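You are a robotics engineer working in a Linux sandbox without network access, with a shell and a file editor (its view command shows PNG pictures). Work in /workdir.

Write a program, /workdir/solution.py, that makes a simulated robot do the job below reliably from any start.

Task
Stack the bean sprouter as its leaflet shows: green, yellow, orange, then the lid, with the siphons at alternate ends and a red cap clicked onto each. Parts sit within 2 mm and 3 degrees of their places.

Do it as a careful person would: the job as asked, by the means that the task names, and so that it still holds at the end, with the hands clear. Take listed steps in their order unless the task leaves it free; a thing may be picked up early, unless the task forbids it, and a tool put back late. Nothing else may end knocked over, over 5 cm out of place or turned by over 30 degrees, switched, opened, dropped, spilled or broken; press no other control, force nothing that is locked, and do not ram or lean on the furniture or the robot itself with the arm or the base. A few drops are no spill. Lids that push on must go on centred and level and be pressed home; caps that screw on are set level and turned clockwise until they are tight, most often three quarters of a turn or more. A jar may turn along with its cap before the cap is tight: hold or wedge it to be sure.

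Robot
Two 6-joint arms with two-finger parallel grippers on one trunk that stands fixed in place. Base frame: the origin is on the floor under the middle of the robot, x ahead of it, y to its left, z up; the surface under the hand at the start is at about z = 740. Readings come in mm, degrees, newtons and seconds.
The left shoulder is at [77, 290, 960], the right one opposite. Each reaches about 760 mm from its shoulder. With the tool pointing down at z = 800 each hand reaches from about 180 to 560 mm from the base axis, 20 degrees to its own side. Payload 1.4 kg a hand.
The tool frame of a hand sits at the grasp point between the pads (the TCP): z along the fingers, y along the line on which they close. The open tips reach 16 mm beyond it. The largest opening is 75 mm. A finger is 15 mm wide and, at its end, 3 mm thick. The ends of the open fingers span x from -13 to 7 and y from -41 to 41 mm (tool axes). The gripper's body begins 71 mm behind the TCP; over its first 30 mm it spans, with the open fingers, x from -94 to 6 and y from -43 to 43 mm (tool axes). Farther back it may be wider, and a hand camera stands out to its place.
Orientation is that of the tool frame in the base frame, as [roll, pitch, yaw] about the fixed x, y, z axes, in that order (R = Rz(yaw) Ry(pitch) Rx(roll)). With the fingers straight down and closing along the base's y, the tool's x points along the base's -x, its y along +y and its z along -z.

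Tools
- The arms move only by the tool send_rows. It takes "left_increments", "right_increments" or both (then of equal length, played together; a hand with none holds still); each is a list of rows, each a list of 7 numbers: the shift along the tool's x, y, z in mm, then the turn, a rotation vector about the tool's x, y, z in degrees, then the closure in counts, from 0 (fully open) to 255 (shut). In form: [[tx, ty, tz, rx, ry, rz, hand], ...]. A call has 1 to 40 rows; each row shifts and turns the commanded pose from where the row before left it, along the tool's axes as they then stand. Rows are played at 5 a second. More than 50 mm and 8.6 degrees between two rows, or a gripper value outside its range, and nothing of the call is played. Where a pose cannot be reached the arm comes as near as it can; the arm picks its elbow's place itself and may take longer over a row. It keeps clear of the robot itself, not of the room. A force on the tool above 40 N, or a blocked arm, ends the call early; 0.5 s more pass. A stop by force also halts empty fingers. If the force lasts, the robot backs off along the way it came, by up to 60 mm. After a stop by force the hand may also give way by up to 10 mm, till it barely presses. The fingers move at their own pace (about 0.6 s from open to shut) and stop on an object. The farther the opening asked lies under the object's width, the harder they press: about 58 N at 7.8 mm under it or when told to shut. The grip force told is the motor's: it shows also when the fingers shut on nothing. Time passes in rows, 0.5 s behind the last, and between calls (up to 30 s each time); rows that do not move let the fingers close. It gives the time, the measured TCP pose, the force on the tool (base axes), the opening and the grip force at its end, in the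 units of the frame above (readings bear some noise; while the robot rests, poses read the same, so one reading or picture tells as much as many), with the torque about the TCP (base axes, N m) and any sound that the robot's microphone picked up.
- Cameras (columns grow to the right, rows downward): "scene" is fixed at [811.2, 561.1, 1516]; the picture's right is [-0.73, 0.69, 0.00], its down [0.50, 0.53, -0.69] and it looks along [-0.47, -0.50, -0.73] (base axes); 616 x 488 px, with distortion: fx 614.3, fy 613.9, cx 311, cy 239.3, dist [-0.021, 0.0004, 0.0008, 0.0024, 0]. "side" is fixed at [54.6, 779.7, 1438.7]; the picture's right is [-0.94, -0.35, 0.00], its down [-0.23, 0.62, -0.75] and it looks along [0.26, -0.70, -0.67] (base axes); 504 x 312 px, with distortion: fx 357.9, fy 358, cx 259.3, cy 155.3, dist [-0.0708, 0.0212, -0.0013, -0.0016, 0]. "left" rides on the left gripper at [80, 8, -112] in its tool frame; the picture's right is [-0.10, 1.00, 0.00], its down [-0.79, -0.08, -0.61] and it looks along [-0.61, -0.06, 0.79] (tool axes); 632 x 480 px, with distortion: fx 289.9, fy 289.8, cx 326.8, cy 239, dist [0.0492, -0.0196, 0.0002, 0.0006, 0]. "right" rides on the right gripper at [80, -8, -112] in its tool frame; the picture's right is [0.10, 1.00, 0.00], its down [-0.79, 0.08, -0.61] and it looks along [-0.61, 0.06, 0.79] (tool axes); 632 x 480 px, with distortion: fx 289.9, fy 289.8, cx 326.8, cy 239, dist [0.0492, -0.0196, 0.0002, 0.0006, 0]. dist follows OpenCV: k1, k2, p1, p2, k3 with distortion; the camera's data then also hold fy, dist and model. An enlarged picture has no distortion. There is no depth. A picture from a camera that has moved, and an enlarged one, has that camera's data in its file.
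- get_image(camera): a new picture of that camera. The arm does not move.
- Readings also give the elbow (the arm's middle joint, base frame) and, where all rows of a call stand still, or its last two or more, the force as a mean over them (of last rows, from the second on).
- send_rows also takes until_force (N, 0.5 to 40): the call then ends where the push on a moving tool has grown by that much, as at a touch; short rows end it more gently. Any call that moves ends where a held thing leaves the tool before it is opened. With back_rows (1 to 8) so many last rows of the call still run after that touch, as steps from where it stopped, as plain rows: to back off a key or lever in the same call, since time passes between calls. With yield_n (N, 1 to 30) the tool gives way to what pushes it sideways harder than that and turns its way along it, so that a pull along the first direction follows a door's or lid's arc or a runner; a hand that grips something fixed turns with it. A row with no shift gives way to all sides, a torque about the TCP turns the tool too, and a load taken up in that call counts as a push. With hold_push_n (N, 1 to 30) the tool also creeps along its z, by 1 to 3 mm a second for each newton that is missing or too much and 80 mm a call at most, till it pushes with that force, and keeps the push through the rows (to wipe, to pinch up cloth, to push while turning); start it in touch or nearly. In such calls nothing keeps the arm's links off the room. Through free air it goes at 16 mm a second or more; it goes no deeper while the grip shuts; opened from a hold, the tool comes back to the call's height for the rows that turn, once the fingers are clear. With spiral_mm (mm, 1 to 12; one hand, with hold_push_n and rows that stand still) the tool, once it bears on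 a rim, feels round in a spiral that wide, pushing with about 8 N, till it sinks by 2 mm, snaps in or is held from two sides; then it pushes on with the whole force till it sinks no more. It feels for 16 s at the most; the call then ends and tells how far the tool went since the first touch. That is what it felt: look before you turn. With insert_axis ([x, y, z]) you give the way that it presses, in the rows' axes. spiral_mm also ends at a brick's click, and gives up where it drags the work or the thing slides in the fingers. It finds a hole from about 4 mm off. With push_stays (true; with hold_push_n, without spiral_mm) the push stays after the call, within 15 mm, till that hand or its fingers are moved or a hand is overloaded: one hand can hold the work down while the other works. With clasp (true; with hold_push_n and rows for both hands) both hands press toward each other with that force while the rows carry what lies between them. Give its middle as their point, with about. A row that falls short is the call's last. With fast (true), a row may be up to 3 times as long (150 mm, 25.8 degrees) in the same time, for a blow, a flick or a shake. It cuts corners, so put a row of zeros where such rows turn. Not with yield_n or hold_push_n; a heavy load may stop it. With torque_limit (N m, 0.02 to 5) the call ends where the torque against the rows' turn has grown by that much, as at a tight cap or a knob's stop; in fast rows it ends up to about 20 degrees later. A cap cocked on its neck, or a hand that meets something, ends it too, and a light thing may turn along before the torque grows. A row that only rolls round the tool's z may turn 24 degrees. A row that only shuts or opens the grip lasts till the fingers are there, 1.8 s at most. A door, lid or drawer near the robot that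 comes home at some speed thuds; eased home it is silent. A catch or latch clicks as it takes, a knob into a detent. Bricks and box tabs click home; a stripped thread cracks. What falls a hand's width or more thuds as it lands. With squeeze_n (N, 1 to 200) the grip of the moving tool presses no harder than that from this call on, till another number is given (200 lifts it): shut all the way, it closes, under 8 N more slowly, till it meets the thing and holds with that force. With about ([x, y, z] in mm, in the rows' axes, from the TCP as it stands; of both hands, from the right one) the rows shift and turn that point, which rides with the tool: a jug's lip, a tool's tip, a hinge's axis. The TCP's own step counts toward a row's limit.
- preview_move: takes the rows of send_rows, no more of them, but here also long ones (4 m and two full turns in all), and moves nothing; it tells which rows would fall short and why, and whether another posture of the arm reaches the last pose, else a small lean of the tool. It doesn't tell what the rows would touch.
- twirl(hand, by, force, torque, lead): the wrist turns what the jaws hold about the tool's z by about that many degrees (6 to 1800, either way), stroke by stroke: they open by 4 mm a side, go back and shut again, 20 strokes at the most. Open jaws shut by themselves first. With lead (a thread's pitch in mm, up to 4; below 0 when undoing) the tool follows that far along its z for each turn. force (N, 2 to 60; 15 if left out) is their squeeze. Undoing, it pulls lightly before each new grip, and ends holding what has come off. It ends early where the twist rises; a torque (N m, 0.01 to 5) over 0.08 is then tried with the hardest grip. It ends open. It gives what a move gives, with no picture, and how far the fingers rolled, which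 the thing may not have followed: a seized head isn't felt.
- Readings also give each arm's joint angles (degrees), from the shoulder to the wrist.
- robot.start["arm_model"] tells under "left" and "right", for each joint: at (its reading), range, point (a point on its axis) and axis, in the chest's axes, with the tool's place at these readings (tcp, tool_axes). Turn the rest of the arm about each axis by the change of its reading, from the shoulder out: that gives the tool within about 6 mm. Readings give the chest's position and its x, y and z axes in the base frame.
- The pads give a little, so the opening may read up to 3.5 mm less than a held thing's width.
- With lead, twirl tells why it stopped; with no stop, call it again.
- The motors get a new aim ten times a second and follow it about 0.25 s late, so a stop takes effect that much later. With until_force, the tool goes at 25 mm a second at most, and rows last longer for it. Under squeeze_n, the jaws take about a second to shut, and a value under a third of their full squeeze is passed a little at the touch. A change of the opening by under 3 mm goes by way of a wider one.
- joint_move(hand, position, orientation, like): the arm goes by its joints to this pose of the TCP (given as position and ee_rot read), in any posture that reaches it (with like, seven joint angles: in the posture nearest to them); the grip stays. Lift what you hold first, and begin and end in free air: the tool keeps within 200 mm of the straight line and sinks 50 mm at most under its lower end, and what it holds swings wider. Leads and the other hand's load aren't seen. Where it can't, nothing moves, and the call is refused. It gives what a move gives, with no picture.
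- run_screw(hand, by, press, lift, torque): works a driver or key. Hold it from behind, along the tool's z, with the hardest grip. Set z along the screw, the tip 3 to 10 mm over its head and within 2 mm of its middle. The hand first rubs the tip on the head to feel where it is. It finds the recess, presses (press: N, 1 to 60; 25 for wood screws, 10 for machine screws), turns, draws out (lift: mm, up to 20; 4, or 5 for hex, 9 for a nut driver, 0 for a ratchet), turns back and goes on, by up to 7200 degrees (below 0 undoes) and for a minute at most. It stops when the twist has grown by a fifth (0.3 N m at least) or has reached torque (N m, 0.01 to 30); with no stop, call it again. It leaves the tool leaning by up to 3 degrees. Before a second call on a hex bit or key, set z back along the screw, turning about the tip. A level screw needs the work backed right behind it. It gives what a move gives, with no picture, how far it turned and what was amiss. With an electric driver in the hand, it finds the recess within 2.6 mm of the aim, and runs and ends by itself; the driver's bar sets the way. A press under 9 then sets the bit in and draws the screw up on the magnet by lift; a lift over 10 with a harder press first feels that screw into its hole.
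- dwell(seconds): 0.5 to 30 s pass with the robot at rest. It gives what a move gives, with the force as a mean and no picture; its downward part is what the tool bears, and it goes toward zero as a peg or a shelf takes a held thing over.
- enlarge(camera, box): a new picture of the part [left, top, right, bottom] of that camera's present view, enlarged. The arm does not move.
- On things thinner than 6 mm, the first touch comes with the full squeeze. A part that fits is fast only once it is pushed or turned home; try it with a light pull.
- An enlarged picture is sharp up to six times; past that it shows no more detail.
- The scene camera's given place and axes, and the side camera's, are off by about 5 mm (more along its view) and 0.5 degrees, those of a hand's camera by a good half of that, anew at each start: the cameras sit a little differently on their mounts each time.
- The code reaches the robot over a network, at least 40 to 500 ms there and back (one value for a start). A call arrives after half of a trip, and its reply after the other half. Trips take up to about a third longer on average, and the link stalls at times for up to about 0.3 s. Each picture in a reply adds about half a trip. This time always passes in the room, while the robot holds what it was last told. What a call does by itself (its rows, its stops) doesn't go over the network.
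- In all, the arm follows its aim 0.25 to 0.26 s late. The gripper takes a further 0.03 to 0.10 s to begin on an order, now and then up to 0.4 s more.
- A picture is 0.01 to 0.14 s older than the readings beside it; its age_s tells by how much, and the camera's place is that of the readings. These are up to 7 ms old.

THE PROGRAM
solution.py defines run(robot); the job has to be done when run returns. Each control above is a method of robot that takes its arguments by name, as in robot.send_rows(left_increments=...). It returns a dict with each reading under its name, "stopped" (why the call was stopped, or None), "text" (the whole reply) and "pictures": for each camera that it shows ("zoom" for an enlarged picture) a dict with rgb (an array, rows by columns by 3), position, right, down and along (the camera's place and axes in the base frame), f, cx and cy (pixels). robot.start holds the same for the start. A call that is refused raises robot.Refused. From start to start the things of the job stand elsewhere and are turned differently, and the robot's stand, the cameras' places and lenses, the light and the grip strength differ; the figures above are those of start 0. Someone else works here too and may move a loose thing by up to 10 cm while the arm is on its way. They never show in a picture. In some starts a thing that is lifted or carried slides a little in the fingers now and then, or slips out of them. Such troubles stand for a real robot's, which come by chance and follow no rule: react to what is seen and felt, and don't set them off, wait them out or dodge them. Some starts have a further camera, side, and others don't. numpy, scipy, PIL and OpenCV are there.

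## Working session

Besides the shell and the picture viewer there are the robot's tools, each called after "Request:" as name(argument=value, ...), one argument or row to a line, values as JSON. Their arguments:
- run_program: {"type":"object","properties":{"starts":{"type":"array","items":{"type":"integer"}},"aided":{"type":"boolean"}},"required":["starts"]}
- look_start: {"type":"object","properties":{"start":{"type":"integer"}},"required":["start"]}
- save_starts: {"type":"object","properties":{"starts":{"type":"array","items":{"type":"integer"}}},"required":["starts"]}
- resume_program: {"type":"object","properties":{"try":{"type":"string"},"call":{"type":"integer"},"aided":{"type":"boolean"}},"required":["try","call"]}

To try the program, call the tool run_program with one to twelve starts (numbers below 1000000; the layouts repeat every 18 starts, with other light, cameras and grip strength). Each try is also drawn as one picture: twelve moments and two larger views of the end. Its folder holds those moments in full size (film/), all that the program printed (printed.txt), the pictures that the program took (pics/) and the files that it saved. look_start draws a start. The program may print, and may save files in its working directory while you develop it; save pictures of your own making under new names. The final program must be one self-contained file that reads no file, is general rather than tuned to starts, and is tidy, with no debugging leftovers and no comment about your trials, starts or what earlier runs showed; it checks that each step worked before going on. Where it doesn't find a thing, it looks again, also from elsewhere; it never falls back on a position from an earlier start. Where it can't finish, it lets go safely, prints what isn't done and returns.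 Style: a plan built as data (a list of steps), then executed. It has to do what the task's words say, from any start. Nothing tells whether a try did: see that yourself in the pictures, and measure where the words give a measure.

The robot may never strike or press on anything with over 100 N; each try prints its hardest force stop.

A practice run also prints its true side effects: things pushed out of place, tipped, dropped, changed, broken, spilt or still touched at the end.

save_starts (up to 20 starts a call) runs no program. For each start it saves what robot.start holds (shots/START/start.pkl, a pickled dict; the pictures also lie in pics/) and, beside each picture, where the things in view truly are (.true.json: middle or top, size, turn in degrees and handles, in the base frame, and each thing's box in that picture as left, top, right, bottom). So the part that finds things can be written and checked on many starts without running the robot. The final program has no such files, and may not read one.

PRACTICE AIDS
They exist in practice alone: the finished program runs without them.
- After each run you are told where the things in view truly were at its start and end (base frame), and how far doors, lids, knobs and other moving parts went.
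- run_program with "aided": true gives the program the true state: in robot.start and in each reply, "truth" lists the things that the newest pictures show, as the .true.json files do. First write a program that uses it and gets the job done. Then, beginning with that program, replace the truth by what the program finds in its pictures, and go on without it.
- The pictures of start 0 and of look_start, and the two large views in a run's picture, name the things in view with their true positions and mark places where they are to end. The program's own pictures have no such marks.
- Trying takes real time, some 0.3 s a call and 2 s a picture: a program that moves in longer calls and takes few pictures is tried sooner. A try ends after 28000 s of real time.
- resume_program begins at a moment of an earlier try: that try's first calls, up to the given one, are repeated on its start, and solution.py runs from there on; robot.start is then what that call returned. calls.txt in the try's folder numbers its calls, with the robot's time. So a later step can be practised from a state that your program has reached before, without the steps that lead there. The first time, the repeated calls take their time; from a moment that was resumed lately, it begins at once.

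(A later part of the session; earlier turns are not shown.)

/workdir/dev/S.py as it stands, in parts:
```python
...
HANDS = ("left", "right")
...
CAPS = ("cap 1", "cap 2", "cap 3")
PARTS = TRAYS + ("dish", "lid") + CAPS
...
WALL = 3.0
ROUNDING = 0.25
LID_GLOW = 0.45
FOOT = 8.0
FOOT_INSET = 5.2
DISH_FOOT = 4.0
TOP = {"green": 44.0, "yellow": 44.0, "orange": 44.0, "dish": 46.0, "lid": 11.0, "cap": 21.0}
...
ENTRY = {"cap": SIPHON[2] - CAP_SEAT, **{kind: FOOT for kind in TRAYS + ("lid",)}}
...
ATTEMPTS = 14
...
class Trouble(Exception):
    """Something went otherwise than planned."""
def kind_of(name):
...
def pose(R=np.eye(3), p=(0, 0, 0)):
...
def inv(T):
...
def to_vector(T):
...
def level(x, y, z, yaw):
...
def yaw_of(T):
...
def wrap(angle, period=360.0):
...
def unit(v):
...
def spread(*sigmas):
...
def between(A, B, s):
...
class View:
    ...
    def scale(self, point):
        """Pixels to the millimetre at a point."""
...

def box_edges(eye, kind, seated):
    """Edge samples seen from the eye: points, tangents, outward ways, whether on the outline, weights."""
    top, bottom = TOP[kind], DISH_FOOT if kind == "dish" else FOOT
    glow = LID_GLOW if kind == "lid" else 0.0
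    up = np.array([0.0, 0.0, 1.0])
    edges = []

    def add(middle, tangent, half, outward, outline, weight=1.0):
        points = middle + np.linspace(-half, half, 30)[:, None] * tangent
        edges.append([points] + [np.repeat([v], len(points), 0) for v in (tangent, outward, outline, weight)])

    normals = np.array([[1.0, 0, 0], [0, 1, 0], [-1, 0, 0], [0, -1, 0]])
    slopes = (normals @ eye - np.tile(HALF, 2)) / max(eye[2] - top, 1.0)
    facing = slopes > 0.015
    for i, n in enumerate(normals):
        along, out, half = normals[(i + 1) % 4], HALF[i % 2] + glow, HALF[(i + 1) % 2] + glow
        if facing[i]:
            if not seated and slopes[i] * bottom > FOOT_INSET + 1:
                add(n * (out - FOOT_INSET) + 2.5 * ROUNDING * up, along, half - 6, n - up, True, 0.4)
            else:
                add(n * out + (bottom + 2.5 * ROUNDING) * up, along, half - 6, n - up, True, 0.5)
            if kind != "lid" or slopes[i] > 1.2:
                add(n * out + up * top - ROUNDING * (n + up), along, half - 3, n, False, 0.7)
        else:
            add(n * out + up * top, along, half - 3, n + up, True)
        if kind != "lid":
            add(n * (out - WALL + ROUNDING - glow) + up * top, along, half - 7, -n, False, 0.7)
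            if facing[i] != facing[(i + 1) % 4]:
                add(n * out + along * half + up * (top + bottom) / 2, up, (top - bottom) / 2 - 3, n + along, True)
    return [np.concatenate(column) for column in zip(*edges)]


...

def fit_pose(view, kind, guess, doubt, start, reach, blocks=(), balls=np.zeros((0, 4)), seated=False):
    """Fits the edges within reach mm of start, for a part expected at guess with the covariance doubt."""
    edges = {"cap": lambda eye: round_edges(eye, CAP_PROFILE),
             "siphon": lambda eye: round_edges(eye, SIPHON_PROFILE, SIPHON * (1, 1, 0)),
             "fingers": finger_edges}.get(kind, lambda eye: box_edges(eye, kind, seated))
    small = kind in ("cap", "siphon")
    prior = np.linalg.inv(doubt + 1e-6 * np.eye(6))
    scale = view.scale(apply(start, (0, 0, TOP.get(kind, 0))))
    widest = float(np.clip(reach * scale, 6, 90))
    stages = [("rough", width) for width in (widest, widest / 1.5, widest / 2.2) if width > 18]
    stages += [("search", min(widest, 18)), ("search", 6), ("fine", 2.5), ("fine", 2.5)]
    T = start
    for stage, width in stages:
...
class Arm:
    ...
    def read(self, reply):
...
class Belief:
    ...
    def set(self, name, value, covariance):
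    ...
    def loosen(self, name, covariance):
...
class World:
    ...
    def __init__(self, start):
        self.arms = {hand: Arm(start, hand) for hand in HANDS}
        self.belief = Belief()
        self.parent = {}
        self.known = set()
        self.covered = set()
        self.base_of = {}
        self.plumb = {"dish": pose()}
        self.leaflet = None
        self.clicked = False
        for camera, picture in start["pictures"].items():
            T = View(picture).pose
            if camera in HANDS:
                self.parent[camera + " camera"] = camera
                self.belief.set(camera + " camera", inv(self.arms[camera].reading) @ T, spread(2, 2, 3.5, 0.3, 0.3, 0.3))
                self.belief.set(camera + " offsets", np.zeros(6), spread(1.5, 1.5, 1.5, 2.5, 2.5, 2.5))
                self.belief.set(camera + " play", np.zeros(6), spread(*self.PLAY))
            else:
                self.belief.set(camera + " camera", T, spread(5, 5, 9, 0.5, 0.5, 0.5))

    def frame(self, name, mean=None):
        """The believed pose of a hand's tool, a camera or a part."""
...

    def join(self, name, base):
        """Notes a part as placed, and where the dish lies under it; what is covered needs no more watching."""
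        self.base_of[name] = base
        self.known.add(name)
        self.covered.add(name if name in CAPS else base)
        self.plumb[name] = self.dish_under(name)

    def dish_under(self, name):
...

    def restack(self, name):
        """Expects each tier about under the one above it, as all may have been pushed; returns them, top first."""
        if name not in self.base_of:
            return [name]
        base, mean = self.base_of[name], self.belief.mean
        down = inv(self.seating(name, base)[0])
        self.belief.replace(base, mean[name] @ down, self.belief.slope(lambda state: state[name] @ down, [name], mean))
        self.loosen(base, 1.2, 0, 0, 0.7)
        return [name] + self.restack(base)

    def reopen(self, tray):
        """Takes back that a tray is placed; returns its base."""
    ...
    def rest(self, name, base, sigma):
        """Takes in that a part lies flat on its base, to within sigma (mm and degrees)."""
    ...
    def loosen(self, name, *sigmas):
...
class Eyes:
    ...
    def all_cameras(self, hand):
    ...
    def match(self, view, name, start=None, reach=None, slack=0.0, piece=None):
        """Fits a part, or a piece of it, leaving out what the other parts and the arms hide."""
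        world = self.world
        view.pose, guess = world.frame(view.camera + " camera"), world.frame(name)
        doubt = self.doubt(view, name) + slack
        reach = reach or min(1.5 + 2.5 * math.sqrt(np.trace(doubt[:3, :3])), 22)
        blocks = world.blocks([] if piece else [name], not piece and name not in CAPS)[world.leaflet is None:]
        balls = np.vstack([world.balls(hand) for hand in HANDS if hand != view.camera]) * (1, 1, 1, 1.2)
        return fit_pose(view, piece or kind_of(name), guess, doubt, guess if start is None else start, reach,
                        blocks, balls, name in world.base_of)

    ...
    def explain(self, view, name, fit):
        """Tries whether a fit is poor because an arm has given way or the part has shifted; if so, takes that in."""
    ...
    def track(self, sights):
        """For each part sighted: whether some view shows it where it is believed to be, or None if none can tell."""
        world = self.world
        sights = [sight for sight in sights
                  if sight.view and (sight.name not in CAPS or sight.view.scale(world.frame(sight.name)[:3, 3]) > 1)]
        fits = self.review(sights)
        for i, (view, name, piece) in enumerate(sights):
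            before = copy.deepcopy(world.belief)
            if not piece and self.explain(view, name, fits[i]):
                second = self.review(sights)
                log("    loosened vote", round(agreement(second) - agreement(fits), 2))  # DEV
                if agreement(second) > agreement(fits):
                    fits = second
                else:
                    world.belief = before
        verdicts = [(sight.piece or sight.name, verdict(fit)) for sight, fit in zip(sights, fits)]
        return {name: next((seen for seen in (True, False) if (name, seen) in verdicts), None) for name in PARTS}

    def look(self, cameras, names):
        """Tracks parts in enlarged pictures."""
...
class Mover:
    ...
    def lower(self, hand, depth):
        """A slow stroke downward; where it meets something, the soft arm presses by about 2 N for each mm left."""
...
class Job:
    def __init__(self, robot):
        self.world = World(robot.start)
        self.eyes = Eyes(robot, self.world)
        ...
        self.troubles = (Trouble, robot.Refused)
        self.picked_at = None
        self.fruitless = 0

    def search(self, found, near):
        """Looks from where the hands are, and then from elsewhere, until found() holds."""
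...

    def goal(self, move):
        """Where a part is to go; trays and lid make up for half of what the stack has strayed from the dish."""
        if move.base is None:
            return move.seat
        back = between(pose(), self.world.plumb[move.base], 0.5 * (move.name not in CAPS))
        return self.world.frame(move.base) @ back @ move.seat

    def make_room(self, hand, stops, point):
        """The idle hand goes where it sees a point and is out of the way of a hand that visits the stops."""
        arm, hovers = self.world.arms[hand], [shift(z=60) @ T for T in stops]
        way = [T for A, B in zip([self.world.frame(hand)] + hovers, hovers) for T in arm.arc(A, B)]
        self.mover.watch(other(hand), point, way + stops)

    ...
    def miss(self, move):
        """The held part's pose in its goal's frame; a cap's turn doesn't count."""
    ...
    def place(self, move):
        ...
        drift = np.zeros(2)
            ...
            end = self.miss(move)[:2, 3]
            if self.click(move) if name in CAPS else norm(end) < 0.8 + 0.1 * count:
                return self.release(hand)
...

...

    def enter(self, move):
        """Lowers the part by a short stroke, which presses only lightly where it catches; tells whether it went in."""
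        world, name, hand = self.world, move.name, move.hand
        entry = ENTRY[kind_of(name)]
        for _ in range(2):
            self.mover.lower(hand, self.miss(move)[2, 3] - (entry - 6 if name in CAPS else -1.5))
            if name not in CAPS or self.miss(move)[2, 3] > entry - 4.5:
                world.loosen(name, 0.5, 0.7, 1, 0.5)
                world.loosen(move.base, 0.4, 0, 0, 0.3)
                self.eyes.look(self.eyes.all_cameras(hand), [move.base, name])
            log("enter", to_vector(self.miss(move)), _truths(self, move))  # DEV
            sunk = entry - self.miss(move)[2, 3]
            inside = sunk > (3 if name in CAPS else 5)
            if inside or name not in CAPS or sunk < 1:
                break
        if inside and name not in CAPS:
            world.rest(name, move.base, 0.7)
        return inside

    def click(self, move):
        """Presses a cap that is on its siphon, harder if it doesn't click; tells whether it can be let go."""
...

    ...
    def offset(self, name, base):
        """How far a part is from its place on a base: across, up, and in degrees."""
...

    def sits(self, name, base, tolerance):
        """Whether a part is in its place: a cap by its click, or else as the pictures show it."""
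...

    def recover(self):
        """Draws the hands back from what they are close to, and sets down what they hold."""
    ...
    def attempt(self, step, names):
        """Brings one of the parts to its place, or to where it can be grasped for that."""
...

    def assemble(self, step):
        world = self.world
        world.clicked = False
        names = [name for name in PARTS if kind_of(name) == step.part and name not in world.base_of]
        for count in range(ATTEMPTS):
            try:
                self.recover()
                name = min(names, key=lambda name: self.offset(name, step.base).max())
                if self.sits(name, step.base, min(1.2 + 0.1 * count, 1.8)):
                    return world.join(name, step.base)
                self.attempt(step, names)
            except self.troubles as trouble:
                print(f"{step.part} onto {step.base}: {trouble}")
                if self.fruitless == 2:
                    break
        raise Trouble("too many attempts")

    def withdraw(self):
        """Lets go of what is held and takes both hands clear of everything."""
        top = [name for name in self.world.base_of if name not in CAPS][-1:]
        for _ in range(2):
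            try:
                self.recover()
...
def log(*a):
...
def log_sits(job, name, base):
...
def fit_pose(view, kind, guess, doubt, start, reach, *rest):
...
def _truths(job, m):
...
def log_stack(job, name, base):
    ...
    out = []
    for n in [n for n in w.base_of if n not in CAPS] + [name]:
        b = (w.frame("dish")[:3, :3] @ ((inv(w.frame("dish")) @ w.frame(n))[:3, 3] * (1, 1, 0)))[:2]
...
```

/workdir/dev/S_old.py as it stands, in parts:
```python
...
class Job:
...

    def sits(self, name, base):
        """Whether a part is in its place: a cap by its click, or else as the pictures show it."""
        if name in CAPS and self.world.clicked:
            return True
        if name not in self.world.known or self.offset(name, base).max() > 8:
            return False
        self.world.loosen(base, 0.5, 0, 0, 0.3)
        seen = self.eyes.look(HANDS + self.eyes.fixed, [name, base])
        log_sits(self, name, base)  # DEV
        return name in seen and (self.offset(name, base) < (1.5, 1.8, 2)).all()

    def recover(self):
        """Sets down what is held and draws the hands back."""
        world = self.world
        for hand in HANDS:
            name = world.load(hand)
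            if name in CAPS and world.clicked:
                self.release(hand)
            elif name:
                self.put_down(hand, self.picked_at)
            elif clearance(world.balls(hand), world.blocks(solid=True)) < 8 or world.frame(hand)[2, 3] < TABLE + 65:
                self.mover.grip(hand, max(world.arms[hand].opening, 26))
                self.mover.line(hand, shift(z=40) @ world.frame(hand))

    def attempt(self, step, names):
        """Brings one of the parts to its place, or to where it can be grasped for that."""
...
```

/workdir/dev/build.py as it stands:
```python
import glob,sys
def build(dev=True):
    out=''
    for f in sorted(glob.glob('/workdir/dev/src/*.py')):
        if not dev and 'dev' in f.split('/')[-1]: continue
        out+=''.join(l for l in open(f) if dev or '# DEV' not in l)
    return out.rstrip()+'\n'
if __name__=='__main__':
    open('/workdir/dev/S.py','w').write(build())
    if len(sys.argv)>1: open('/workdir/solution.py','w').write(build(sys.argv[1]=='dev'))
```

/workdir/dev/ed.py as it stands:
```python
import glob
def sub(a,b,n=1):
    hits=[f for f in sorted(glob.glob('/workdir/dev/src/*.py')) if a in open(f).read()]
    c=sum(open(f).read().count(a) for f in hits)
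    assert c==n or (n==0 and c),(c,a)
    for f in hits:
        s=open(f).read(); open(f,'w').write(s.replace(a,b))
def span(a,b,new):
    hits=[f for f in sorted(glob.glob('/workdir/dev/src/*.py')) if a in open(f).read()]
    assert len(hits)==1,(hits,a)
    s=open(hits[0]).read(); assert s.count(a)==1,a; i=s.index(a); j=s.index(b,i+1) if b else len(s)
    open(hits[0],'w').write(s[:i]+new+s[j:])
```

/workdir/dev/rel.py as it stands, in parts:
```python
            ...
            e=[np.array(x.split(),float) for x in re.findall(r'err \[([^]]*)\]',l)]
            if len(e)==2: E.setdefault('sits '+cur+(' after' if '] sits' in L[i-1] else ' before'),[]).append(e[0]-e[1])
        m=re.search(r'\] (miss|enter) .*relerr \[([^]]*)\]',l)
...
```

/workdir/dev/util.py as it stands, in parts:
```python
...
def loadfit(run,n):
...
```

```bash
cd /workdir/dev; W=200 ./lg 26_1 503 507 'rows' | cut -c1-140 | head -32; cat sf.py
```

```text
503 fit#1096 left lid sup 0.98 seen 0.80 sur 0.4 sc 2.9 d [0 -0.5 -0.3 -0.2 0.2 -0.1] true [476 -40 902] -167 tilt 0 err [-4.8 -11.9 1]
503 fit#1097 left orange sup 0.84 seen 0.50 sur 0.6 sc 2.9 d [-0.3 0.2 -0.1 0 0 0.1] true [477 -39 872] 13 tilt 0 err [-5.8 -11.8 -0.2]
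503 fit#1098 right lid sup 1.00 seen 0.67 sur 0.6 sc 2.7 d [0.3 -1.3 -0.1 0 0 0.1] true [476 -40 902] -167 tilt 0 err [-4.4 -12.9 1.1]
503 fit#1099 scene lid sup 0.96 seen 0.38 sur 0.4 sc 2.3 d [-0.4 0.3 0.5 0 0 0] true [476 -40 902] -167 tilt 0 err [-5.2 -11.8 1.6]
503 fit#1100 scene orange sup 0.88 seen 0.41 sur 0.3 sc 2.3 d [0.1 0 -0.3 0 0 0] true [477 -39 872] 13 tilt 0 err [-5.7 -11.9 -0.4]
503 fit#1101 side lid sup 1.00 seen 0.71 sur 0.8 sc 1.7 d [-0.8 -1.5 -1.5 0.1 0 0] true [476 -40 902] -167 tilt 0 err [-5.4 -13.5 -0.3]
503 fit#1102 side orange sup 0.76 seen 0.50 sur 1 sc 1.6 d [-0.2 -1 -0.8 0 0 0] true [477 -39 872] 13 tilt 0 err [-5.8 -12.9 -0.9]
503 fit#1103 left orange sup 0.82 seen 0.49 sur 0.3 sc 2.9 d [0 0.1 -0.3 0.1 0 0] true [477 -39 872] 13 tilt 0 err [-5.7 -11.9 -0.4]
503 fit#1104 left orange sup 0.82 seen 0.49 sur 0.4 sc 2.9 d [0 0.2 -0.4 0.3 -0.1 0] true [477 -39 872] 13 tilt 0 err [-5.7 -11.9 -0.5]
503 fit#1105 side orange sup 0.74 seen 0.50 sur 0.2 sc 1.6 d [-0.4 -1.4 -1 0 -0.1 0.2] true [477 -39 872] 13 tilt 0 err [-5.8 -13.4 -1.1]
503 sits lid [0.9 1.2 0.3] [-0.3 -0.9] true [476 -40 902] -167 tilt 0 err [-5 -11.7 1.1] true [477 -39 872] 13 tilt 0 err [-5.7 -11.9 -0.1]
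507 fit#1106 left lid sup 0.97 seen 0.80 sur 1 sc 2.5 d [0.2 -0.1 0.3 0 0 0] true [476 -40 902] -167 tilt 0 err [-4.7 -12.2 0.5]
507 fit#1107 left orange sup 0.80 seen 0.56 sur 1.2 sc 2.5 d [-0.1 0 -0.4 0 -0.1 0.1] true [477 -39 872] 13 tilt 0 err [-5.8 -12 -0.3]
507 fit#1108 left yellow sup 0.81 seen 0.42 sur 0.4 sc 2.5 d [-0.1 -0.2 -0.1 0 0 -0.1] true [477 -39 836] -167 tilt 0 err [-5.8 -11.6 0]
507 fit#1109 left green sup 0.99 seen 0.36 sur 0.7 sc 2.4 d [0.3 0 -0.5 0 0 0.1] true [477 -39 800] 14 tilt 0 err [-5.5 -11.5 -0.4]
507 fit#1110 left dish sup 0.77 seen 0.33 sur 1.7 sc 2.4 d [-0.7 0.6 -1 -0.1 0 0.3] true [476 -39 763] -167 tilt 0 err [-5.4 -10.6 -0.9]
507 fit#1111 right lid sup 1.00 seen 0.67 sur 0.8 sc 2.7 d [-0.3 0.3 0.1 0 0.1 0] true [476 -40 902] -167 tilt 0 err [-4.9 -12.2 0.4]
507 fit#1112 scene lid sup 0.96 seen 0.38 sur 0.6 sc 2 d [-0.5 0.3 0.9 0 0 0] true [476 -40 902] -167 tilt 0 err [-5.2 -12.1 1.2]
507 fit#1113 scene orange sup 0.71 seen 0.41 sur 0.7 sc 1.9 d [0.5 -0.4 -1 0 0 0] true [477 -39 872] 13 tilt 0 err [-5.4 -11.9 -0.9]
507 fit#1114 scene yellow sup 0.71 seen 0.48 sur 0.6 sc 1.8 d [0.3 0.2 0.9 0 0 -0.1] true [477 -39 836] -167 tilt 0 err [-6.2 -11.7 1]
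507 fit#1115 scene green sup 0.91 seen 0.50 sur 1.5 sc 1.8 d [-0.2 -0.6 0.6 0 0 -0.1] true [477 -39 800] 14 tilt 0 err [-5.8 -11.6 0.7]
507 fit#1116 scene dish sup 0.81 seen 0.50 sur 2.6 sc 1.7 d [0.7 -1.3 -1.4 0 0 -0.4] true [476 -39 763] -167 tilt 0 err [-4.7 -11.4 -1.2]
507 fit#1117 side lid sup 1.00 seen 0.71 sur 1.1 sc 1.2 d [-0.4 -0.3 -0.2 0 0 0] true [476 -40 902] -167 tilt 0 err [-5 -12.5 0.1]
507 fit#1118 side orange sup 0.67 seen 0.59 sur 1.1 sc 1.1 d [0.1 -0.4 -0.3 0 0 0] true [477 -39 872] 13 tilt 0 err [-5.8 -12.3 -0.1]
507 fit#1119 side yellow sup 0.84 seen 0.50 sur 0.6 sc 1.1 d [0 0.4 -0.3 0 0 0] true [477 -39 836] -167 tilt 0 err [-5.7 -12.2 -0.2]
507 fit#1120 side green sup 0.91 seen 0.50 sur 0.6 sc 1.1 d [0 -0.2 -0.1 0.1 0 0] true [477 -39 800] 14 tilt 0 err [-5.5 -11.9 0]
507 fit#1121 side dish sup 0.84 seen 0.58 sur 1.9 sc 1.1 d [0.4 -0.1 -0.3 -0.1 0 -0.1] true [476 -39 763] -167 tilt 0 err [-4.9 -11.2 -0.2]
507 fit#1122 left orange sup 0.87 seen 0.48 sur 0.5 sc 2.5 d [0.3 -0.7 -0.9 0.1 -0.1 0] true [477 -39 872] 13 tilt 0 err [-5.4 -12.6 -0.7]
507 fit#1123 left orange sup 0.97 seen 0.40 sur 0.5 sc 2.5 d [0.3 -0.6 -1.1 0.4 -0.1 0] true [477 -39 872] 13 tilt 0 err [-5.3 -12.6 -1]
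507 loosened left offsets left orange
507 loosened orange left orange
507 fit#1124 left lid sup 0.98 seen 0.80 sur 1.1 sc 2.5 d [0 -2.4 1 -0.3 0 -0.1] true [476 -40 902] -167 tilt 0 err [-4.4 -14.3 1.4]
from util import *
ims=[]
for a in sys.argv[1:]:
    r,ns=a.split(':')
    for n in ns.split(','):
        v,args,f0,tr=loadfit(r,n); f=fit_pose(v,*args); im=draw(v)
        cv2.putText(im,f'{r}:{n} {v.camera} {args[0]} {f.support:.2f} {f.seen:.2f} {f.surprise:.1f}',(5,22),0,.7,(255,255,0),2); ims.append(im)
mont(ims,3 if len(ims)>4 else 2,sc=.75 if len(ims)>4 else 1)
```

```bash
cd /workdir/dev; cat util.py | head -50; cat > res.py <<'EOF'
# mean edge offsets (mm, outward) about the believed pose of the tier above, for the looks at the whole stack
from util import *
import re,glob
E={}
for f in [f for r in sys.argv[1:] for f in glob.glob(f'/workdir/runs/{int(r):03d}_*/log.txt')]:
    L=open(f).read().split('\n'); calls={l.split()[0] for l in L if '] stack' in l}; r=re.search(r'(\d+)_start(\d+)',f); r=f'{int(r[1])}_{r[2]}'; done=set()
    for l in L:
        m=re.search(r'fit#(\d+) (\w+) (\w+) sup (\S+) seen (\S+)',l)
        if not m or l.split()[0] not in calls or (l.split()[0],m[2],m[3]) in done or float(m[4])<.6 or float(m[5])<.33: continue
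        done.add((l.split()[0],m[2],m[3]))
        v,a,f0,tr=loadfit(r,m[1]); a=list(a); a[2]=spread(3,3,.01,.01,.01,1); a[3]=a[1]@level(*(inv(a[1])@f0[0])[:2,3],0,0); F=fit_pose(v,*a)
        px,nm,off,hit,seen,P,ol,res,push=v.debug; sc=v.scale(F.pose[:3,3]); k=m[3] if m[3] in('dish','lid') else 'tray'
        k+=' open' if F.seen>.66 else ' cov'
        for i in range(0,len(P),30):
            s=slice(i,i+30); z=P[s,2]; ok=seen[s]
            if ok.sum()<15: continue
            t='vert' if np.ptp(z)>1 else 'foot' if z[0]<2 else 'bottom' if z[0]<10 else 'backtop' if ol[i] else 'inner' if z[0]==TOP[m[3]] else 'fronttop'
            E.setdefault((k,t),[]).append((np.median(res[s][ok])/sc,hit[s][ok].mean()))
for k in sorted(E):
    a=np.array(E[k]); print(k,len(a),'median %.2f sd %.2f hit %.2f'%(np.median(a[:,0]),a[:,0].std(),a[:,1].mean()))
EOF
python3 res.py 26; python3 sf.py 26_1:1110,1116
```

```text
import sys; sys.path.insert(0,'/workdir/dev')
import pickle, json, glob, time
from S import *
import base
np.set_printoptions(precision=2,suppress=True,linewidth=200)
def draw(v,k=1,im=None):
    if im is None: im=cv2.resize(v.rgb.astype(np.uint8),None,fx=k,fy=k,interpolation=cv2.INTER_CUBIC)
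    px,n,o,hit,free=v.debug[:5]
    for p,h,f in zip(px,hit,free):
        if f: cv2.circle(im,tuple(((p+.5)*k-.5).round().astype(int)),1,(0,255,255) if h else (255,0,255),-1)
    return im
def mont(ims,n,f='pics/a.png',sc=1):
    h=max(i.shape[0] for i in ims); w=max(i.shape[1] for i in ims)
    M=np.zeros((h*((len(ims)+n-1)//n),w*n,3),np.uint8)
    for k,i in enumerate(ims): M[k//n*h:k//n*h+i.shape[0],k%n*w:k%n*w+i.shape[1]]=i
    cv2.imwrite('/workdir/'+f,cv2.resize(M,None,fx=sc,fy=sc,interpolation=cv2.INTER_AREA)[...,::-1])
def loadpic(f):
    p=json.load(open(f.replace('.png','.json'))); p['rgb']=cv2.imread(f)[...,::-1].copy(); return p
NAMES={'green seed tray':'green','yellow seed tray':'yellow','orange seed tray':'orange','sprouter drip dish':'dish','sprouter lid':'lid','siphon cap':'cap','sprouter leaflet':'leaflet'}
def start(s):
    st=pickle.load(open(f'/workdir/shots/{s}/start.pkl','rb')); th={}
    for f in glob.glob(f'/workdir/shots/{s}/pics/*.true.json'):
        for t in json.load(open(f))['things']: th[(t['name'],tuple(t['centre']))]=t
    return st,things(th.values())
def things(ts):
    out={'cap':[]}
    for t in ts:
        k=NAMES.get(t['name']); T=level(*t['centre'][:2],t['foot_top_z'][0],t['yaw'])
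        if k=='cap': out[k].append(T)
        elif k: out[k]=T
    return out
def rundir(r): a,b=r.split('_'); return f'/workdir/runs/{int(a):03d}_start{b}'
def loadfit(run,n):
    d=rundir(run); meta,hid,args,f,tr=pickle.load(open(f'{d}/fits/{n}.pkl','rb'))
    v=View.__new__(View); v.__dict__.update(meta); v.rgb=cv2.imread(d+'/'+meta['file'])[...,::-1].astype(np.float32); v.hidden=cv2.imdecode(hid,0); v.tones={}
    return v,args,Fit(*f),tr
('dish cov', 'bottom') 139 median -0.02 sd 0.18 hit 0.96
('dish cov', 'foot') 2 median -0.00 sd 0.02 hit 1.00
('dish cov', 'fronttop') 147 median 0.12 sd 0.61 hit 0.49
('dish cov', 'inner') 46 median -0.72 sd 0.48 hit 0.38
('dish cov', 'vert') 169 median -0.03 sd 0.10 hit 0.97
('dish open', 'bottom') 8 median -0.34 sd 0.07 hit 0.99
('dish open', 'fronttop') 8 median 0.08 sd 0.24 hit 0.75
('dish open', 'inner') 8 median -0.59 sd 0.30 hit 0.70
('dish open', 'vert') 8 median -0.04 sd 0.07 hit 0.99
('lid cov', 'backtop') 10 median -0.01 sd 0.06 hit 1.00
('lid cov', 'bottom') 5 median -0.01 sd 0.00 hit 1.00
('lid open', 'backtop') 41 median -0.01 sd 0.15 hit 0.96
('lid open', 'bottom') 15 median -0.02 sd 0.11 hit 1.00
('lid open', 'fronttop') 7 median -0.03 sd 0.05 hit 0.86
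('tray cov', 'backtop') 24 median -0.01 sd 0.55 hit 0.77
('tray cov', 'bottom') 227 median 0.13 sd 0.38 hit 0.78
('tray cov', 'fronttop') 222 median -0.11 sd 0.57 hit 0.64
('tray cov', 'inner') 62 median -0.05 sd 0.65 hit 0.61
('tray cov', 'vert') 268 median -0.02 sd 0.23 hit 0.91
('tray open', 'backtop') 154 median 0.00 sd 0.40 hit 0.80
('tray open', 'bottom') 78 median 0.06 sd 0.31 hit 0.80
('tray open', 'fronttop') 128 median 0.03 sd 0.52 hit 0.74
('tray open', 'inner') 281 median 0.03 sd 0.30 hit 0.88
('tray open', 'vert') 152 median -0.01 sd 0.14 hit 0.93
```

View /workdir/pics/a.png

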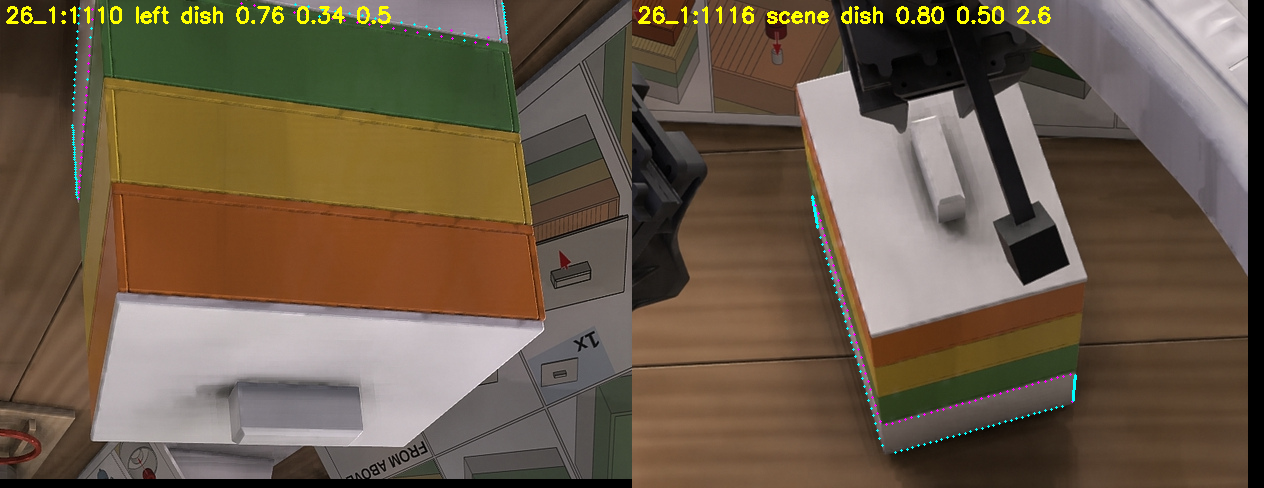

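```bash
cd /workdir/dev; python3 - <<'EOF'
from ed import *
sub('def box_edges(eye, kind, seated):','def box_edges(eye, kind, seated=False, covered=False):')
span('''        if facing[i]:
            if not seated''','''    return [np.concatenate(column) for column in zip(*edges)]''',
'''        if facing[i] and not seated and slopes[i] * bottom > FOOT_INSET + 1:
            add(n * (out - FOOT_INSET) + 2.5 * ROUNDING * up, along, half - 6, n - up, True, 0.4)
        elif facing[i]:
            add(n * out + (bottom + 2.5 * ROUNDING) * up, along, half - 6, n - up, True, 0.5)
        if kind != "lid" and facing[i] != facing[(i + 1) % 4]:
            add(n * out + along * half + up * (top + bottom) / 2, up, (top - bottom) / 2 - 3, n + along, True)
        if covered:
            continue
        if not facing[i]:
            add(n * out + up * top, along, half - 3, n + up, True)
        elif kind != "lid" or slopes[i] > 1.2:
            add(n * out + up * top - ROUNDING * (n + up), along, half - 3, n, False, 0.7)
        if kind != "lid":
            add(n * (out - WALL + ROUNDING) + up * top, along, half - 7, -n, False, 0.7)
''')
sub('''        if covered:
            continue''','''        if covered and facing.any():
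            continue''')
sub('balls=np.zeros((0, 4)), seated=False):','balls=np.zeros((0, 4)), state=()):')
sub('box_edges(eye, kind, seated))','box_edges(eye, kind, *state))')
sub('blocks, balls, name in world.base_of)','blocks, balls, (name in world.base_of, name in world.covered))')
sub('if not piece and self.explain(view, name, fits[i]):','if not piece and name not in world.covered and self.explain(view, name, fits[i]):')
EOF
python3 build.py; sed -i 's/    return v,args,Fit(\*f),tr/    if len(args)==8 and isinstance(args[7],bool): args=args[:7]+((args[7],False),)\n    return v,args,Fit(*f),tr/' util.py
cat > res.py <<'EOF'
# bias toward the camera (mm) of each kind in the looks at the whole stack
from util import *
import re,glob
rows=[]
for f in [f for r in sys.argv[1:] for f in glob.glob(f'/workdir/runs/{int(r):03d}_*/log.txt')]:
    L=open(f).read().split('\n'); calls={l.split()[0]:re.findall(r'(\w+) \[[^]]*\] t',l)[-1] for l in L if '] stack' in l}; r=re.search(r'(\d+)_start(\d+)',f); r=f'{int(r[1])}_{r[2]}'; done=set()
    for l in L:
        m=re.search(r'fit#(\d+) (\w+) (\w+) sup (\S+) seen (\S+)',l)
        c=l.split()[0] if l else ''
        if not m or c not in calls or (c,m[2],m[3]) in done or float(m[4])<.6: continue
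        done.add((c,m[2],m[3]))
        v,a,f0,tr=loadfit(r,m[1]); a=list(a); a[2]=spread(3,3,.01,.01,.01,1); a[3]=a[1]@level(*(inv(a[1])@f0[0])[:2,3],0,0); a[7]=(m[3]!='dish',m[3]!=calls[c]); F=fit_pose(v,*a)
        if F.support<.7 or F.seen<.6: continue
        d=unit((v.pose-F.pose)[:2,3]); k=(m[3] if m[3] in('dish','lid') else m[3]+(' top' if m[3]==calls[c] else ''))
        rows.append(((r,c,m[3]),(r,c,m[2]),k,d,F.pose[:2,3]))
ix={}; I=lambda k:ix.setdefault(k,len(ix)); A=np.zeros((2*len(rows),2000)); b=np.zeros(len(A))
for n,(t,c,k,d,p) in enumerate(rows):
    for j in (0,1):
        A[2*n+j,I((t,j))]=A[2*n+j,I((c,j))]=1; b[2*n+j]=p[j]
        if k!='green': A[2*n+j,I(k)]=d[j]
x=np.linalg.lstsq(A[:,:len(ix)],b,rcond=1e-9)[0]; e=(A[:,:len(ix)]@x-b).reshape(-1,2); D=np.array([r[3] for r in rows])
print(len(rows),{k:round(float(x[i]),2) for k,i in ix.items() if isinstance(k,str)},'res along',np.sum(e*D,1).std().round(2),'across',np.sum(e*D[:,::-1]*(1,-1),1).std().round(2))
EOF
python3 res.py 26
```

```text
329 {'green top': 0.13, 'dish': 0.87, 'yellow top': -0.02, 'orange top': -0.13, 'yellow': -0.13, 'lid': -1.11, 'orange': -0.08} res along 0.19 across 0.14
```

```bash
cd /workdir/dev; python3 - <<'EOF'
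from ed import *
sub('DISH_FOOT = 4.0','DISH_FOOT = 3.1')
sub('''    glow = LID_GLOW if kind == "lid" else 0.0
''','''    glow, float_ = LID_GLOW if kind == "lid" else (0.0, 0.0)
''')
sub('''        points = middle + np.linspace(-half, half, 30)[:, None] * tangent
''','''        points = middle + lift * up + np.linspace(-half, half, 30)[:, None] * tangent
''')
sub('float_','lift')
sub('LID_GLOW = 0.45','LID_GLOW = (0.45, 1.0)')
EOF
python3 build.py; cat >> res.py <<'EOF'
for k in ('lid','dish'):
    m=np.array([r[2]==k for r in rows]); print(k,m.sum(),np.sum(e*D,1)[m].std().round(2),{c:round(float(np.mean([x for x,r in zip(np.sum(e*D,1),rows) if r[2]==k and r[1][2]==c])),2) for c in ('left','right','scene','side')})
EOF
python3 res.py 26
```

```text
325 {'green top': 0.06, 'dish': 0.34, 'yellow top': -0.07, 'orange top': -0.14, 'yellow': -0.11, 'lid': 0.32, 'orange': -0.07} res along 0.13 across 0.11
lid 15 0.09 {'left': -0.04, 'right': 0.07, 'scene': 0.07, 'side': -0.02}
dish 96 0.14 {'left': 0.08, 'right': -0.1, 'scene': 0.11, 'side': -0.05}
```

```bash
cd /workdir/dev; python3 - <<'EOF'
from ed import *
sub('DISH_FOOT = 3.1','DISH_FOOT = 2.5')
sub('LID_GLOW = (0.45, 1.0)','LID_GLOW = (0.45, 0.72)')
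span('    def join(self, name, base):','    def restack(self',
'''    def join(self, name, base):
        """Notes a part as placed; what is covered needs no more watching."""
        self.base_of[name] = base
        self.known.add(name)
        self.covered.add(name if name in CAPS else base)

''')
sub('''        self.plumb = {"dish": pose()}
''','')
sub('''        self.picked_at = None
''','''        self.plumb = {"dish": pose()}
        self.picked_at = None
        self.tolerance = 0.0
''')
span('    def goal(self, move):','    def make_room(',
'''    def goal(self, move):
        if move.base is None:
            return move.seat
        return (self.world.frame(move.base) if move.name in CAPS else self.footing(move.base)) @ move.seat

    def footing(self, base):
        """What the next tier is lined up with: it makes up for most of what the stack has strayed from the dish."""
        plumb = self.plumb[base]
        return self.world.frame(base) @ between(pose(), plumb, 0.7 / max(norm(plumb[:2, 3]), 1) ** 0.5)

''')
span('    def sits(self, name, base, tolerance):','    def recover(self):',
'''    def sits(self, name, base):
        """Whether a part is on its base: a cap by its click, or else as the pictures show it."""
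        world = self.world
        if name in CAPS and world.clicked:
            return True
        if name not in world.known or self.offset(name, base).max() > 8:
            return False
        world.loosen(base, 0.5, 0, 0, 0.3)
        seen = self.eyes.look(HANDS + self.eyes.fixed, [name, base])[name]
        log_sits(self, name, base)  # DEV
        return seen and (self.offset(name, base) < ((1.5, 1, 2) if name in CAPS else (4, 2.5, 2))).all()

    def aligned(self, name, base):
        """Looks at the whole stack: is its top tier in line with the one below and with the dish, or as near as can be?"""
        world = self.world
        world.rest(name, base, 0.1)
        world.loosen(name, 0.5, 0, 0, 0.3)
        self.eyes.look(HANDS + self.eyes.fixed, world.restack(name))
        log_sits(self, name, base)  # DEV
        log_stack(self, name, base)  # DEV
        dish, below, footing = (inv(world.frame(name)) @ T for T in (world.frame("dish"), world.frame(base), self.footing(base)))
        self.plumb[name] = level(*dish[:2, 3], 0, wrap(yaw_of(dish), 180))
        return max(norm(dish[:2, 3]), norm(below[:2, 3])) < 1.4 or norm(footing[:2, 3]) < self.tolerance

''')
span('    def assemble(self, step):','    def withdraw(self):',
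'''    def assemble(self, step):
        world = self.world
        world.clicked, self.tolerance = False, 0.8
        names = [name for name in PARTS if kind_of(name) == step.part and name not in world.base_of]
        for _ in range(ATTEMPTS):
            try:
                self.recover()
                name = min(names, key=lambda name: self.offset(name, step.base).max())
                if self.sits(name, step.base):
                    world.join(name, step.base)
                    if name in CAPS or self.aligned(name, step.base):
                        return
                    world.reopen(name)
                    self.tolerance += 0.25
                self.attempt(step, names)
            except self.troubles as trouble:
                print(f"{step.part} onto {step.base}: {trouble}")
                if self.fruitless == 2:
                    break
        raise Trouble("too many attempts")

''')
sub('norm(end) < 0.8 + 0.1 * count','norm(end) < 0.55 + 0.1 * count')
span('    def enter(self, move):','    def click(self, move):',
'''    def enter(self, move):
        """Lowers the part by a short stroke that stops just short of its seat; tells whether it went in."""
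        world, name, hand = self.world, move.name, move.hand
        entry = ENTRY[kind_of(name)]
        for _ in range(2):
            self.mover.lower(hand, self.miss(move)[2, 3] - (entry - 6.2))
            if name not in CAPS or self.miss(move)[2, 3] > entry - 4.5:
                world.loosen(name, 0.5, 0.7, 1, 0.5)
                world.loosen(move.base, 0.4, 0, 0, 0.3)
                self.eyes.look(self.eyes.all_cameras(hand), [move.base, name])
            log("enter", to_vector(self.miss(move)), _truths(self, move))  # DEV
            sunk = entry - self.miss(move)[2, 3]
            inside = sunk > (3 if name in CAPS else 4.5)
            if inside or sunk < 1:
                break
        return inside

''')
sub('for n in [n for n in w.base_of if n not in CAPS] + [name]:','for n in [n for n in w.base_of if n not in CAPS]:')
EOF
sed -i "s/(' after' if '] sits' in L\[i-1\] else ' before')/(' after' if '] stack' in L[i+1] else ' before')/" rel.py
python3 build.py dev
```

```text
(no output)
```

Request:
run_program(
  starts=[1,2,3,4],
  aided=true,
)

```text
start 1: the program ran to its end; ended at 688 s after 540 calls; force stops 0; side effects: none; picture: runs/027_start1/film.png
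truly, at the start (base frame, mm): sprouter drip dish middle [476.0, -39.0, 763.0], turned -167.0 degrees; green seed tray middle [293.0, 165.0, 762.0], turned -97.0 degrees; yellow seed tray middle [440.0, -337.0, 762.0], turned 178.0 degrees; orange seed tray middle [485.0, 204.0, 762.0], turned 108.0 degrees; sprouter lid middle [307.0, -167.0, 756.0], turned -95.0 degrees; siphon cap middle [235.0, 60.0, 750.0], turned -2.0 degrees; siphon cap middle [248.0, -13.0, 750.0], turned 37.0 degrees; siphon cap middle [323.0, 7.0, 750.0], turned -93.0 degrees; cone disc middle [264.0, -475.0, 771.0], turned -90.0 degrees; cone disc middle [354.0, -475.0, 771.0], turned -90.0 degrees; red sealing ring middle [454.0, -470.0, 761.0], turned -90.0 degrees; cone disc middle [264.0, -570.0, 771.0], turned -90.0 degrees; cone disc middle [354.0, -570.0, 771.0], turned -90.0 degrees; drying board middle [364.0, -570.0, 760.0], turned -90.0 degrees; drum hood middle [454.0, -570.0, 777.0], turned -90.0 degrees; white parting disc middle [354.0, -665.0, 781.0], turned -90.0 degrees
truly, at the end (base frame, mm): sprouter drip dish middle [476.0, -39.0, 763.0], turned -167.0 degrees; green seed tray middle [477.0, -39.0, 800.0], turned 13.0 degrees; yellow seed tray middle [477.0, -39.0, 836.0], turned -166.0 degrees; orange seed tray middle [476.0, -38.0, 872.0], turned 14.0 degrees; sprouter lid middle [476.0, -38.0, 902.0], turned -166.0 degrees; siphon cap middle [517.0, -28.0, 873.0], turned -65.0 degrees; siphon cap middle [436.0, -49.0, 837.0], turned -55.0 degrees; siphon cap middle [517.0, -29.0, 801.0], turned -125.0 degrees; sprouter leaflet middle [695.0, -36.0, 873.0], turned -96.0 degrees; red sealing ring middle [454.0, -470.0, 761.0], turned -90.0 degrees
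The sprouter is stacked.

start 2: the program ran to its end; ended at 583 s after 558 calls; force stops 0; side effects: none; picture: runs/027_start2/film.png
truly, at the start (base frame, mm): sprouter drip dish middle [550.0, 112.0, 763.0], turned 176.0 degrees; green seed tray middle [401.0, 333.0, 762.0], turned 97.0 degrees; yellow seed tray middle [622.0, -164.0, 762.0], turned -5.0 degrees; orange seed tray middle [565.0, 273.0, 762.0], turned 82.0 degrees; sprouter lid middle [446.0, -177.0, 756.0], turned -91.0 degrees; siphon cap middle [434.0, 48.0, 750.0], turned 173.0 degrees; siphon cap middle [351.0, 177.0, 750.0], turned 21.0 degrees; siphon cap middle [462.0, -5.0, 750.0], turned -63.0 degrees; cone disc middle [364.0, -375.0, 771.0], turned -90.0 degrees; cone disc middle [454.0, -375.0, 771.0], turned -90.0 degrees; red sealing ring middle [554.0, -370.0, 761.0], turned -90.0 degrees; cone disc middle [364.0, -470.0, 771.0], turned -90.0 degrees; cone disc middle [454.0, -470.0, 771.0], turned -90.0 degrees; drying board middle [464.0, -470.0, 760.0], turned -90.0 degrees
truly, at the end (base frame, mm): sprouter drip dish middle [550.0, 112.0, 763.0], turned 176.0 degrees; green seed tray middle [550.0, 112.0, 800.0], turned 176.0 degrees; yellow seed tray middle [550.0, 112.0, 836.0], turned -4.0 degrees; orange seed tray middle [550.0, 112.0, 872.0], turned 176.0 degrees; sprouter lid middle [550.0, 111.0, 902.0], turned -4.0 degrees; siphon cap middle [508.0, 115.0, 801.0], turned 4.0 degrees; siphon cap middle [509.0, 115.0, 873.0], turned 16.0 degrees; siphon cap middle [592.0, 109.0, 837.0], turned -52.0 degrees; red sealing ring middle [554.0, -370.0, 761.0], turned -90.0 degrees; cone disc middle [454.0, -375.0, 771.0], turned -90.0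 degrees; sprouter leaflet middle [805.0, 164.0, 873.0], turned -78.0 degrees
The sprouter is stacked.

start 3: the program ran to its end; ended at 485 s after 514 calls; force stops 0; side effects: none; picture: runs/027_start3/film.png
truly, at the start (base frame, mm): sprouter drip dish middle [431.0, 76.0, 763.0], turned 92.0 degrees; green seed tray middle [273.0, 393.0, 762.0], turned 43.0 degrees; yellow seed tray middle [443.0, -117.0, 762.0], turned 73.0 degrees; orange seed tray middle [520.0, 419.0, 762.0], turned -157.0 degrees; sprouter lid middle [296.0, -115.0, 756.0], turned -89.0 degrees; siphon cap middle [272.0, 204.0, 750.0], turned 0.0 degrees; siphon cap middle [241.0, 164.0, 750.0], turned -29.0 degrees; siphon cap middle [304.0, 18.0, 750.0], turned 106.0 degrees; cone disc middle [354.0, -325.0, 771.0], turned -90.0 degrees; cone disc middle [264.0, -325.0, 771.0], turned -90.0 degrees; red sealing ring middle [454.0, -320.0, 761.0], turned -90.0 degrees; cone disc middle [354.0, -420.0, 771.0], turned -90.0 degrees; cone disc middle [264.0, -420.0, 771.0], turned -90.0 degrees; drying board middle [364.0, -420.0, 760.0], turned -90.0 degrees; sprouter leaflet middle [671.0, 80.0, 873.0], turned -85.0 degrees; drum hood middle [454.0, -420.0, 777.0], turned -90.0 degrees
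truly, at the end (base frame, mm): sprouter drip dish middle [431.0, 76.0, 763.0], turned 92.0 degrees; green seed tray middle [431.0, 76.0, 800.0], turned -89.0 degrees; yellow seed tray middle [432.0, 75.0, 836.0], turned 91.0 degrees; orange seed tray middle [432.0, 76.0, 872.0], turned -88.0 degrees; sprouter lid middle [431.0, 75.0, 902.0], turned -88.0 degrees; siphon cap middle [431.0, 117.0, 837.0], turned -163.0 degrees; siphon cap middle [433.0, 34.0, 873.0], turned 123.0 degrees; siphon cap middle [432.0, 34.0, 801.0], turned -117.0 degrees; sprouter leaflet middle [671.0, 80.0, 873.0], turned -85.0 degrees; cone disc middle [354.0, -325.0, 771.0], turned -90.0 degrees; red sealing ring middle [454.0, -320.0, 761.0], turned -90.0 degrees; cone disc middle [264.0, -325.0, 771.0], turned -90.0 degrees; drum hood middle [454.0, -420.0, 777.0], turned -90.0 degrees; cone disc middle [354.0, -420.0, 771.0], turned -90.0 degrees
The sprouter is stacked.

start 4: the program ran to its end; ended at 565 s after 565 calls; force stops 0; side effects: none; picture: runs/027_start4/film.png
truly, at the start (base frame, mm): sprouter drip dish middle [474.0, 78.0, 763.0], turned 58.0 degrees; green seed tray middle [337.0, 329.0, 762.0], turned -48.0 degrees; yellow seed tray middle [492.0, -115.0, 762.0], turned -93.0 degrees; orange seed tray middle [522.0, 328.0, 762.0], turned 93.0 degrees; sprouter lid middle [333.0, -172.0, 756.0], turned -109.0 degrees; siphon cap middle [263.0, 93.0, 750.0], turned 89.0 degrees; siphon cap middle [306.0, 41.0, 750.0], turned 48.0 degrees; siphon cap middle [310.0, 168.0, 750.0], turned 115.0 degrees; cone disc middle [314.0, -375.0, 771.0], turned -90.0 degrees; cone disc middle [404.0, -375.0, 771.0], turned -90.0 degrees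; cone disc middle [314.0, -470.0, 771.0], turned -90.0 degrees; red sealing ring middle [504.0, -370.0, 761.0], turned -90.0 degrees
truly, at the end (base frame, mm): sprouter drip dish middle [474.0, 78.0, 763.0], turned 58.0 degrees; green seed tray middle [475.0, 78.0, 800.0], turned 58.0 degrees; yellow seed tray middle [474.0, 78.0, 836.0], turned -122.0 degrees; orange seed tray middle [474.0, 77.0, 872.0], turned 58.0 degrees; sprouter lid middle [473.0, 78.0, 902.0], turned -122.0 degrees; siphon cap middle [452.0, 42.0, 837.0], turned -154.0 degrees; siphon cap middle [497.0, 113.0, 801.0], turned -15.0 degrees; siphon cap middle [496.0, 113.0, 873.0], turned 67.0 degrees; sprouter leaflet middle [718.0, 130.0, 873.0], turned -96.0 degrees; red sealing ring middle [504.0, -370.0, 761.0], turned -90.0 degrees; cone disc middle [404.0, -375.0, 771.0], turned -90.0 degrees
yellow onto green: yellow not seen where expected
cap onto orange: the left hand was stopped: stopped in row 1 (left hand): the arm was blocked (forearm on something outside); the commanded pose is now the measured one
The sprouter is stacked.
```

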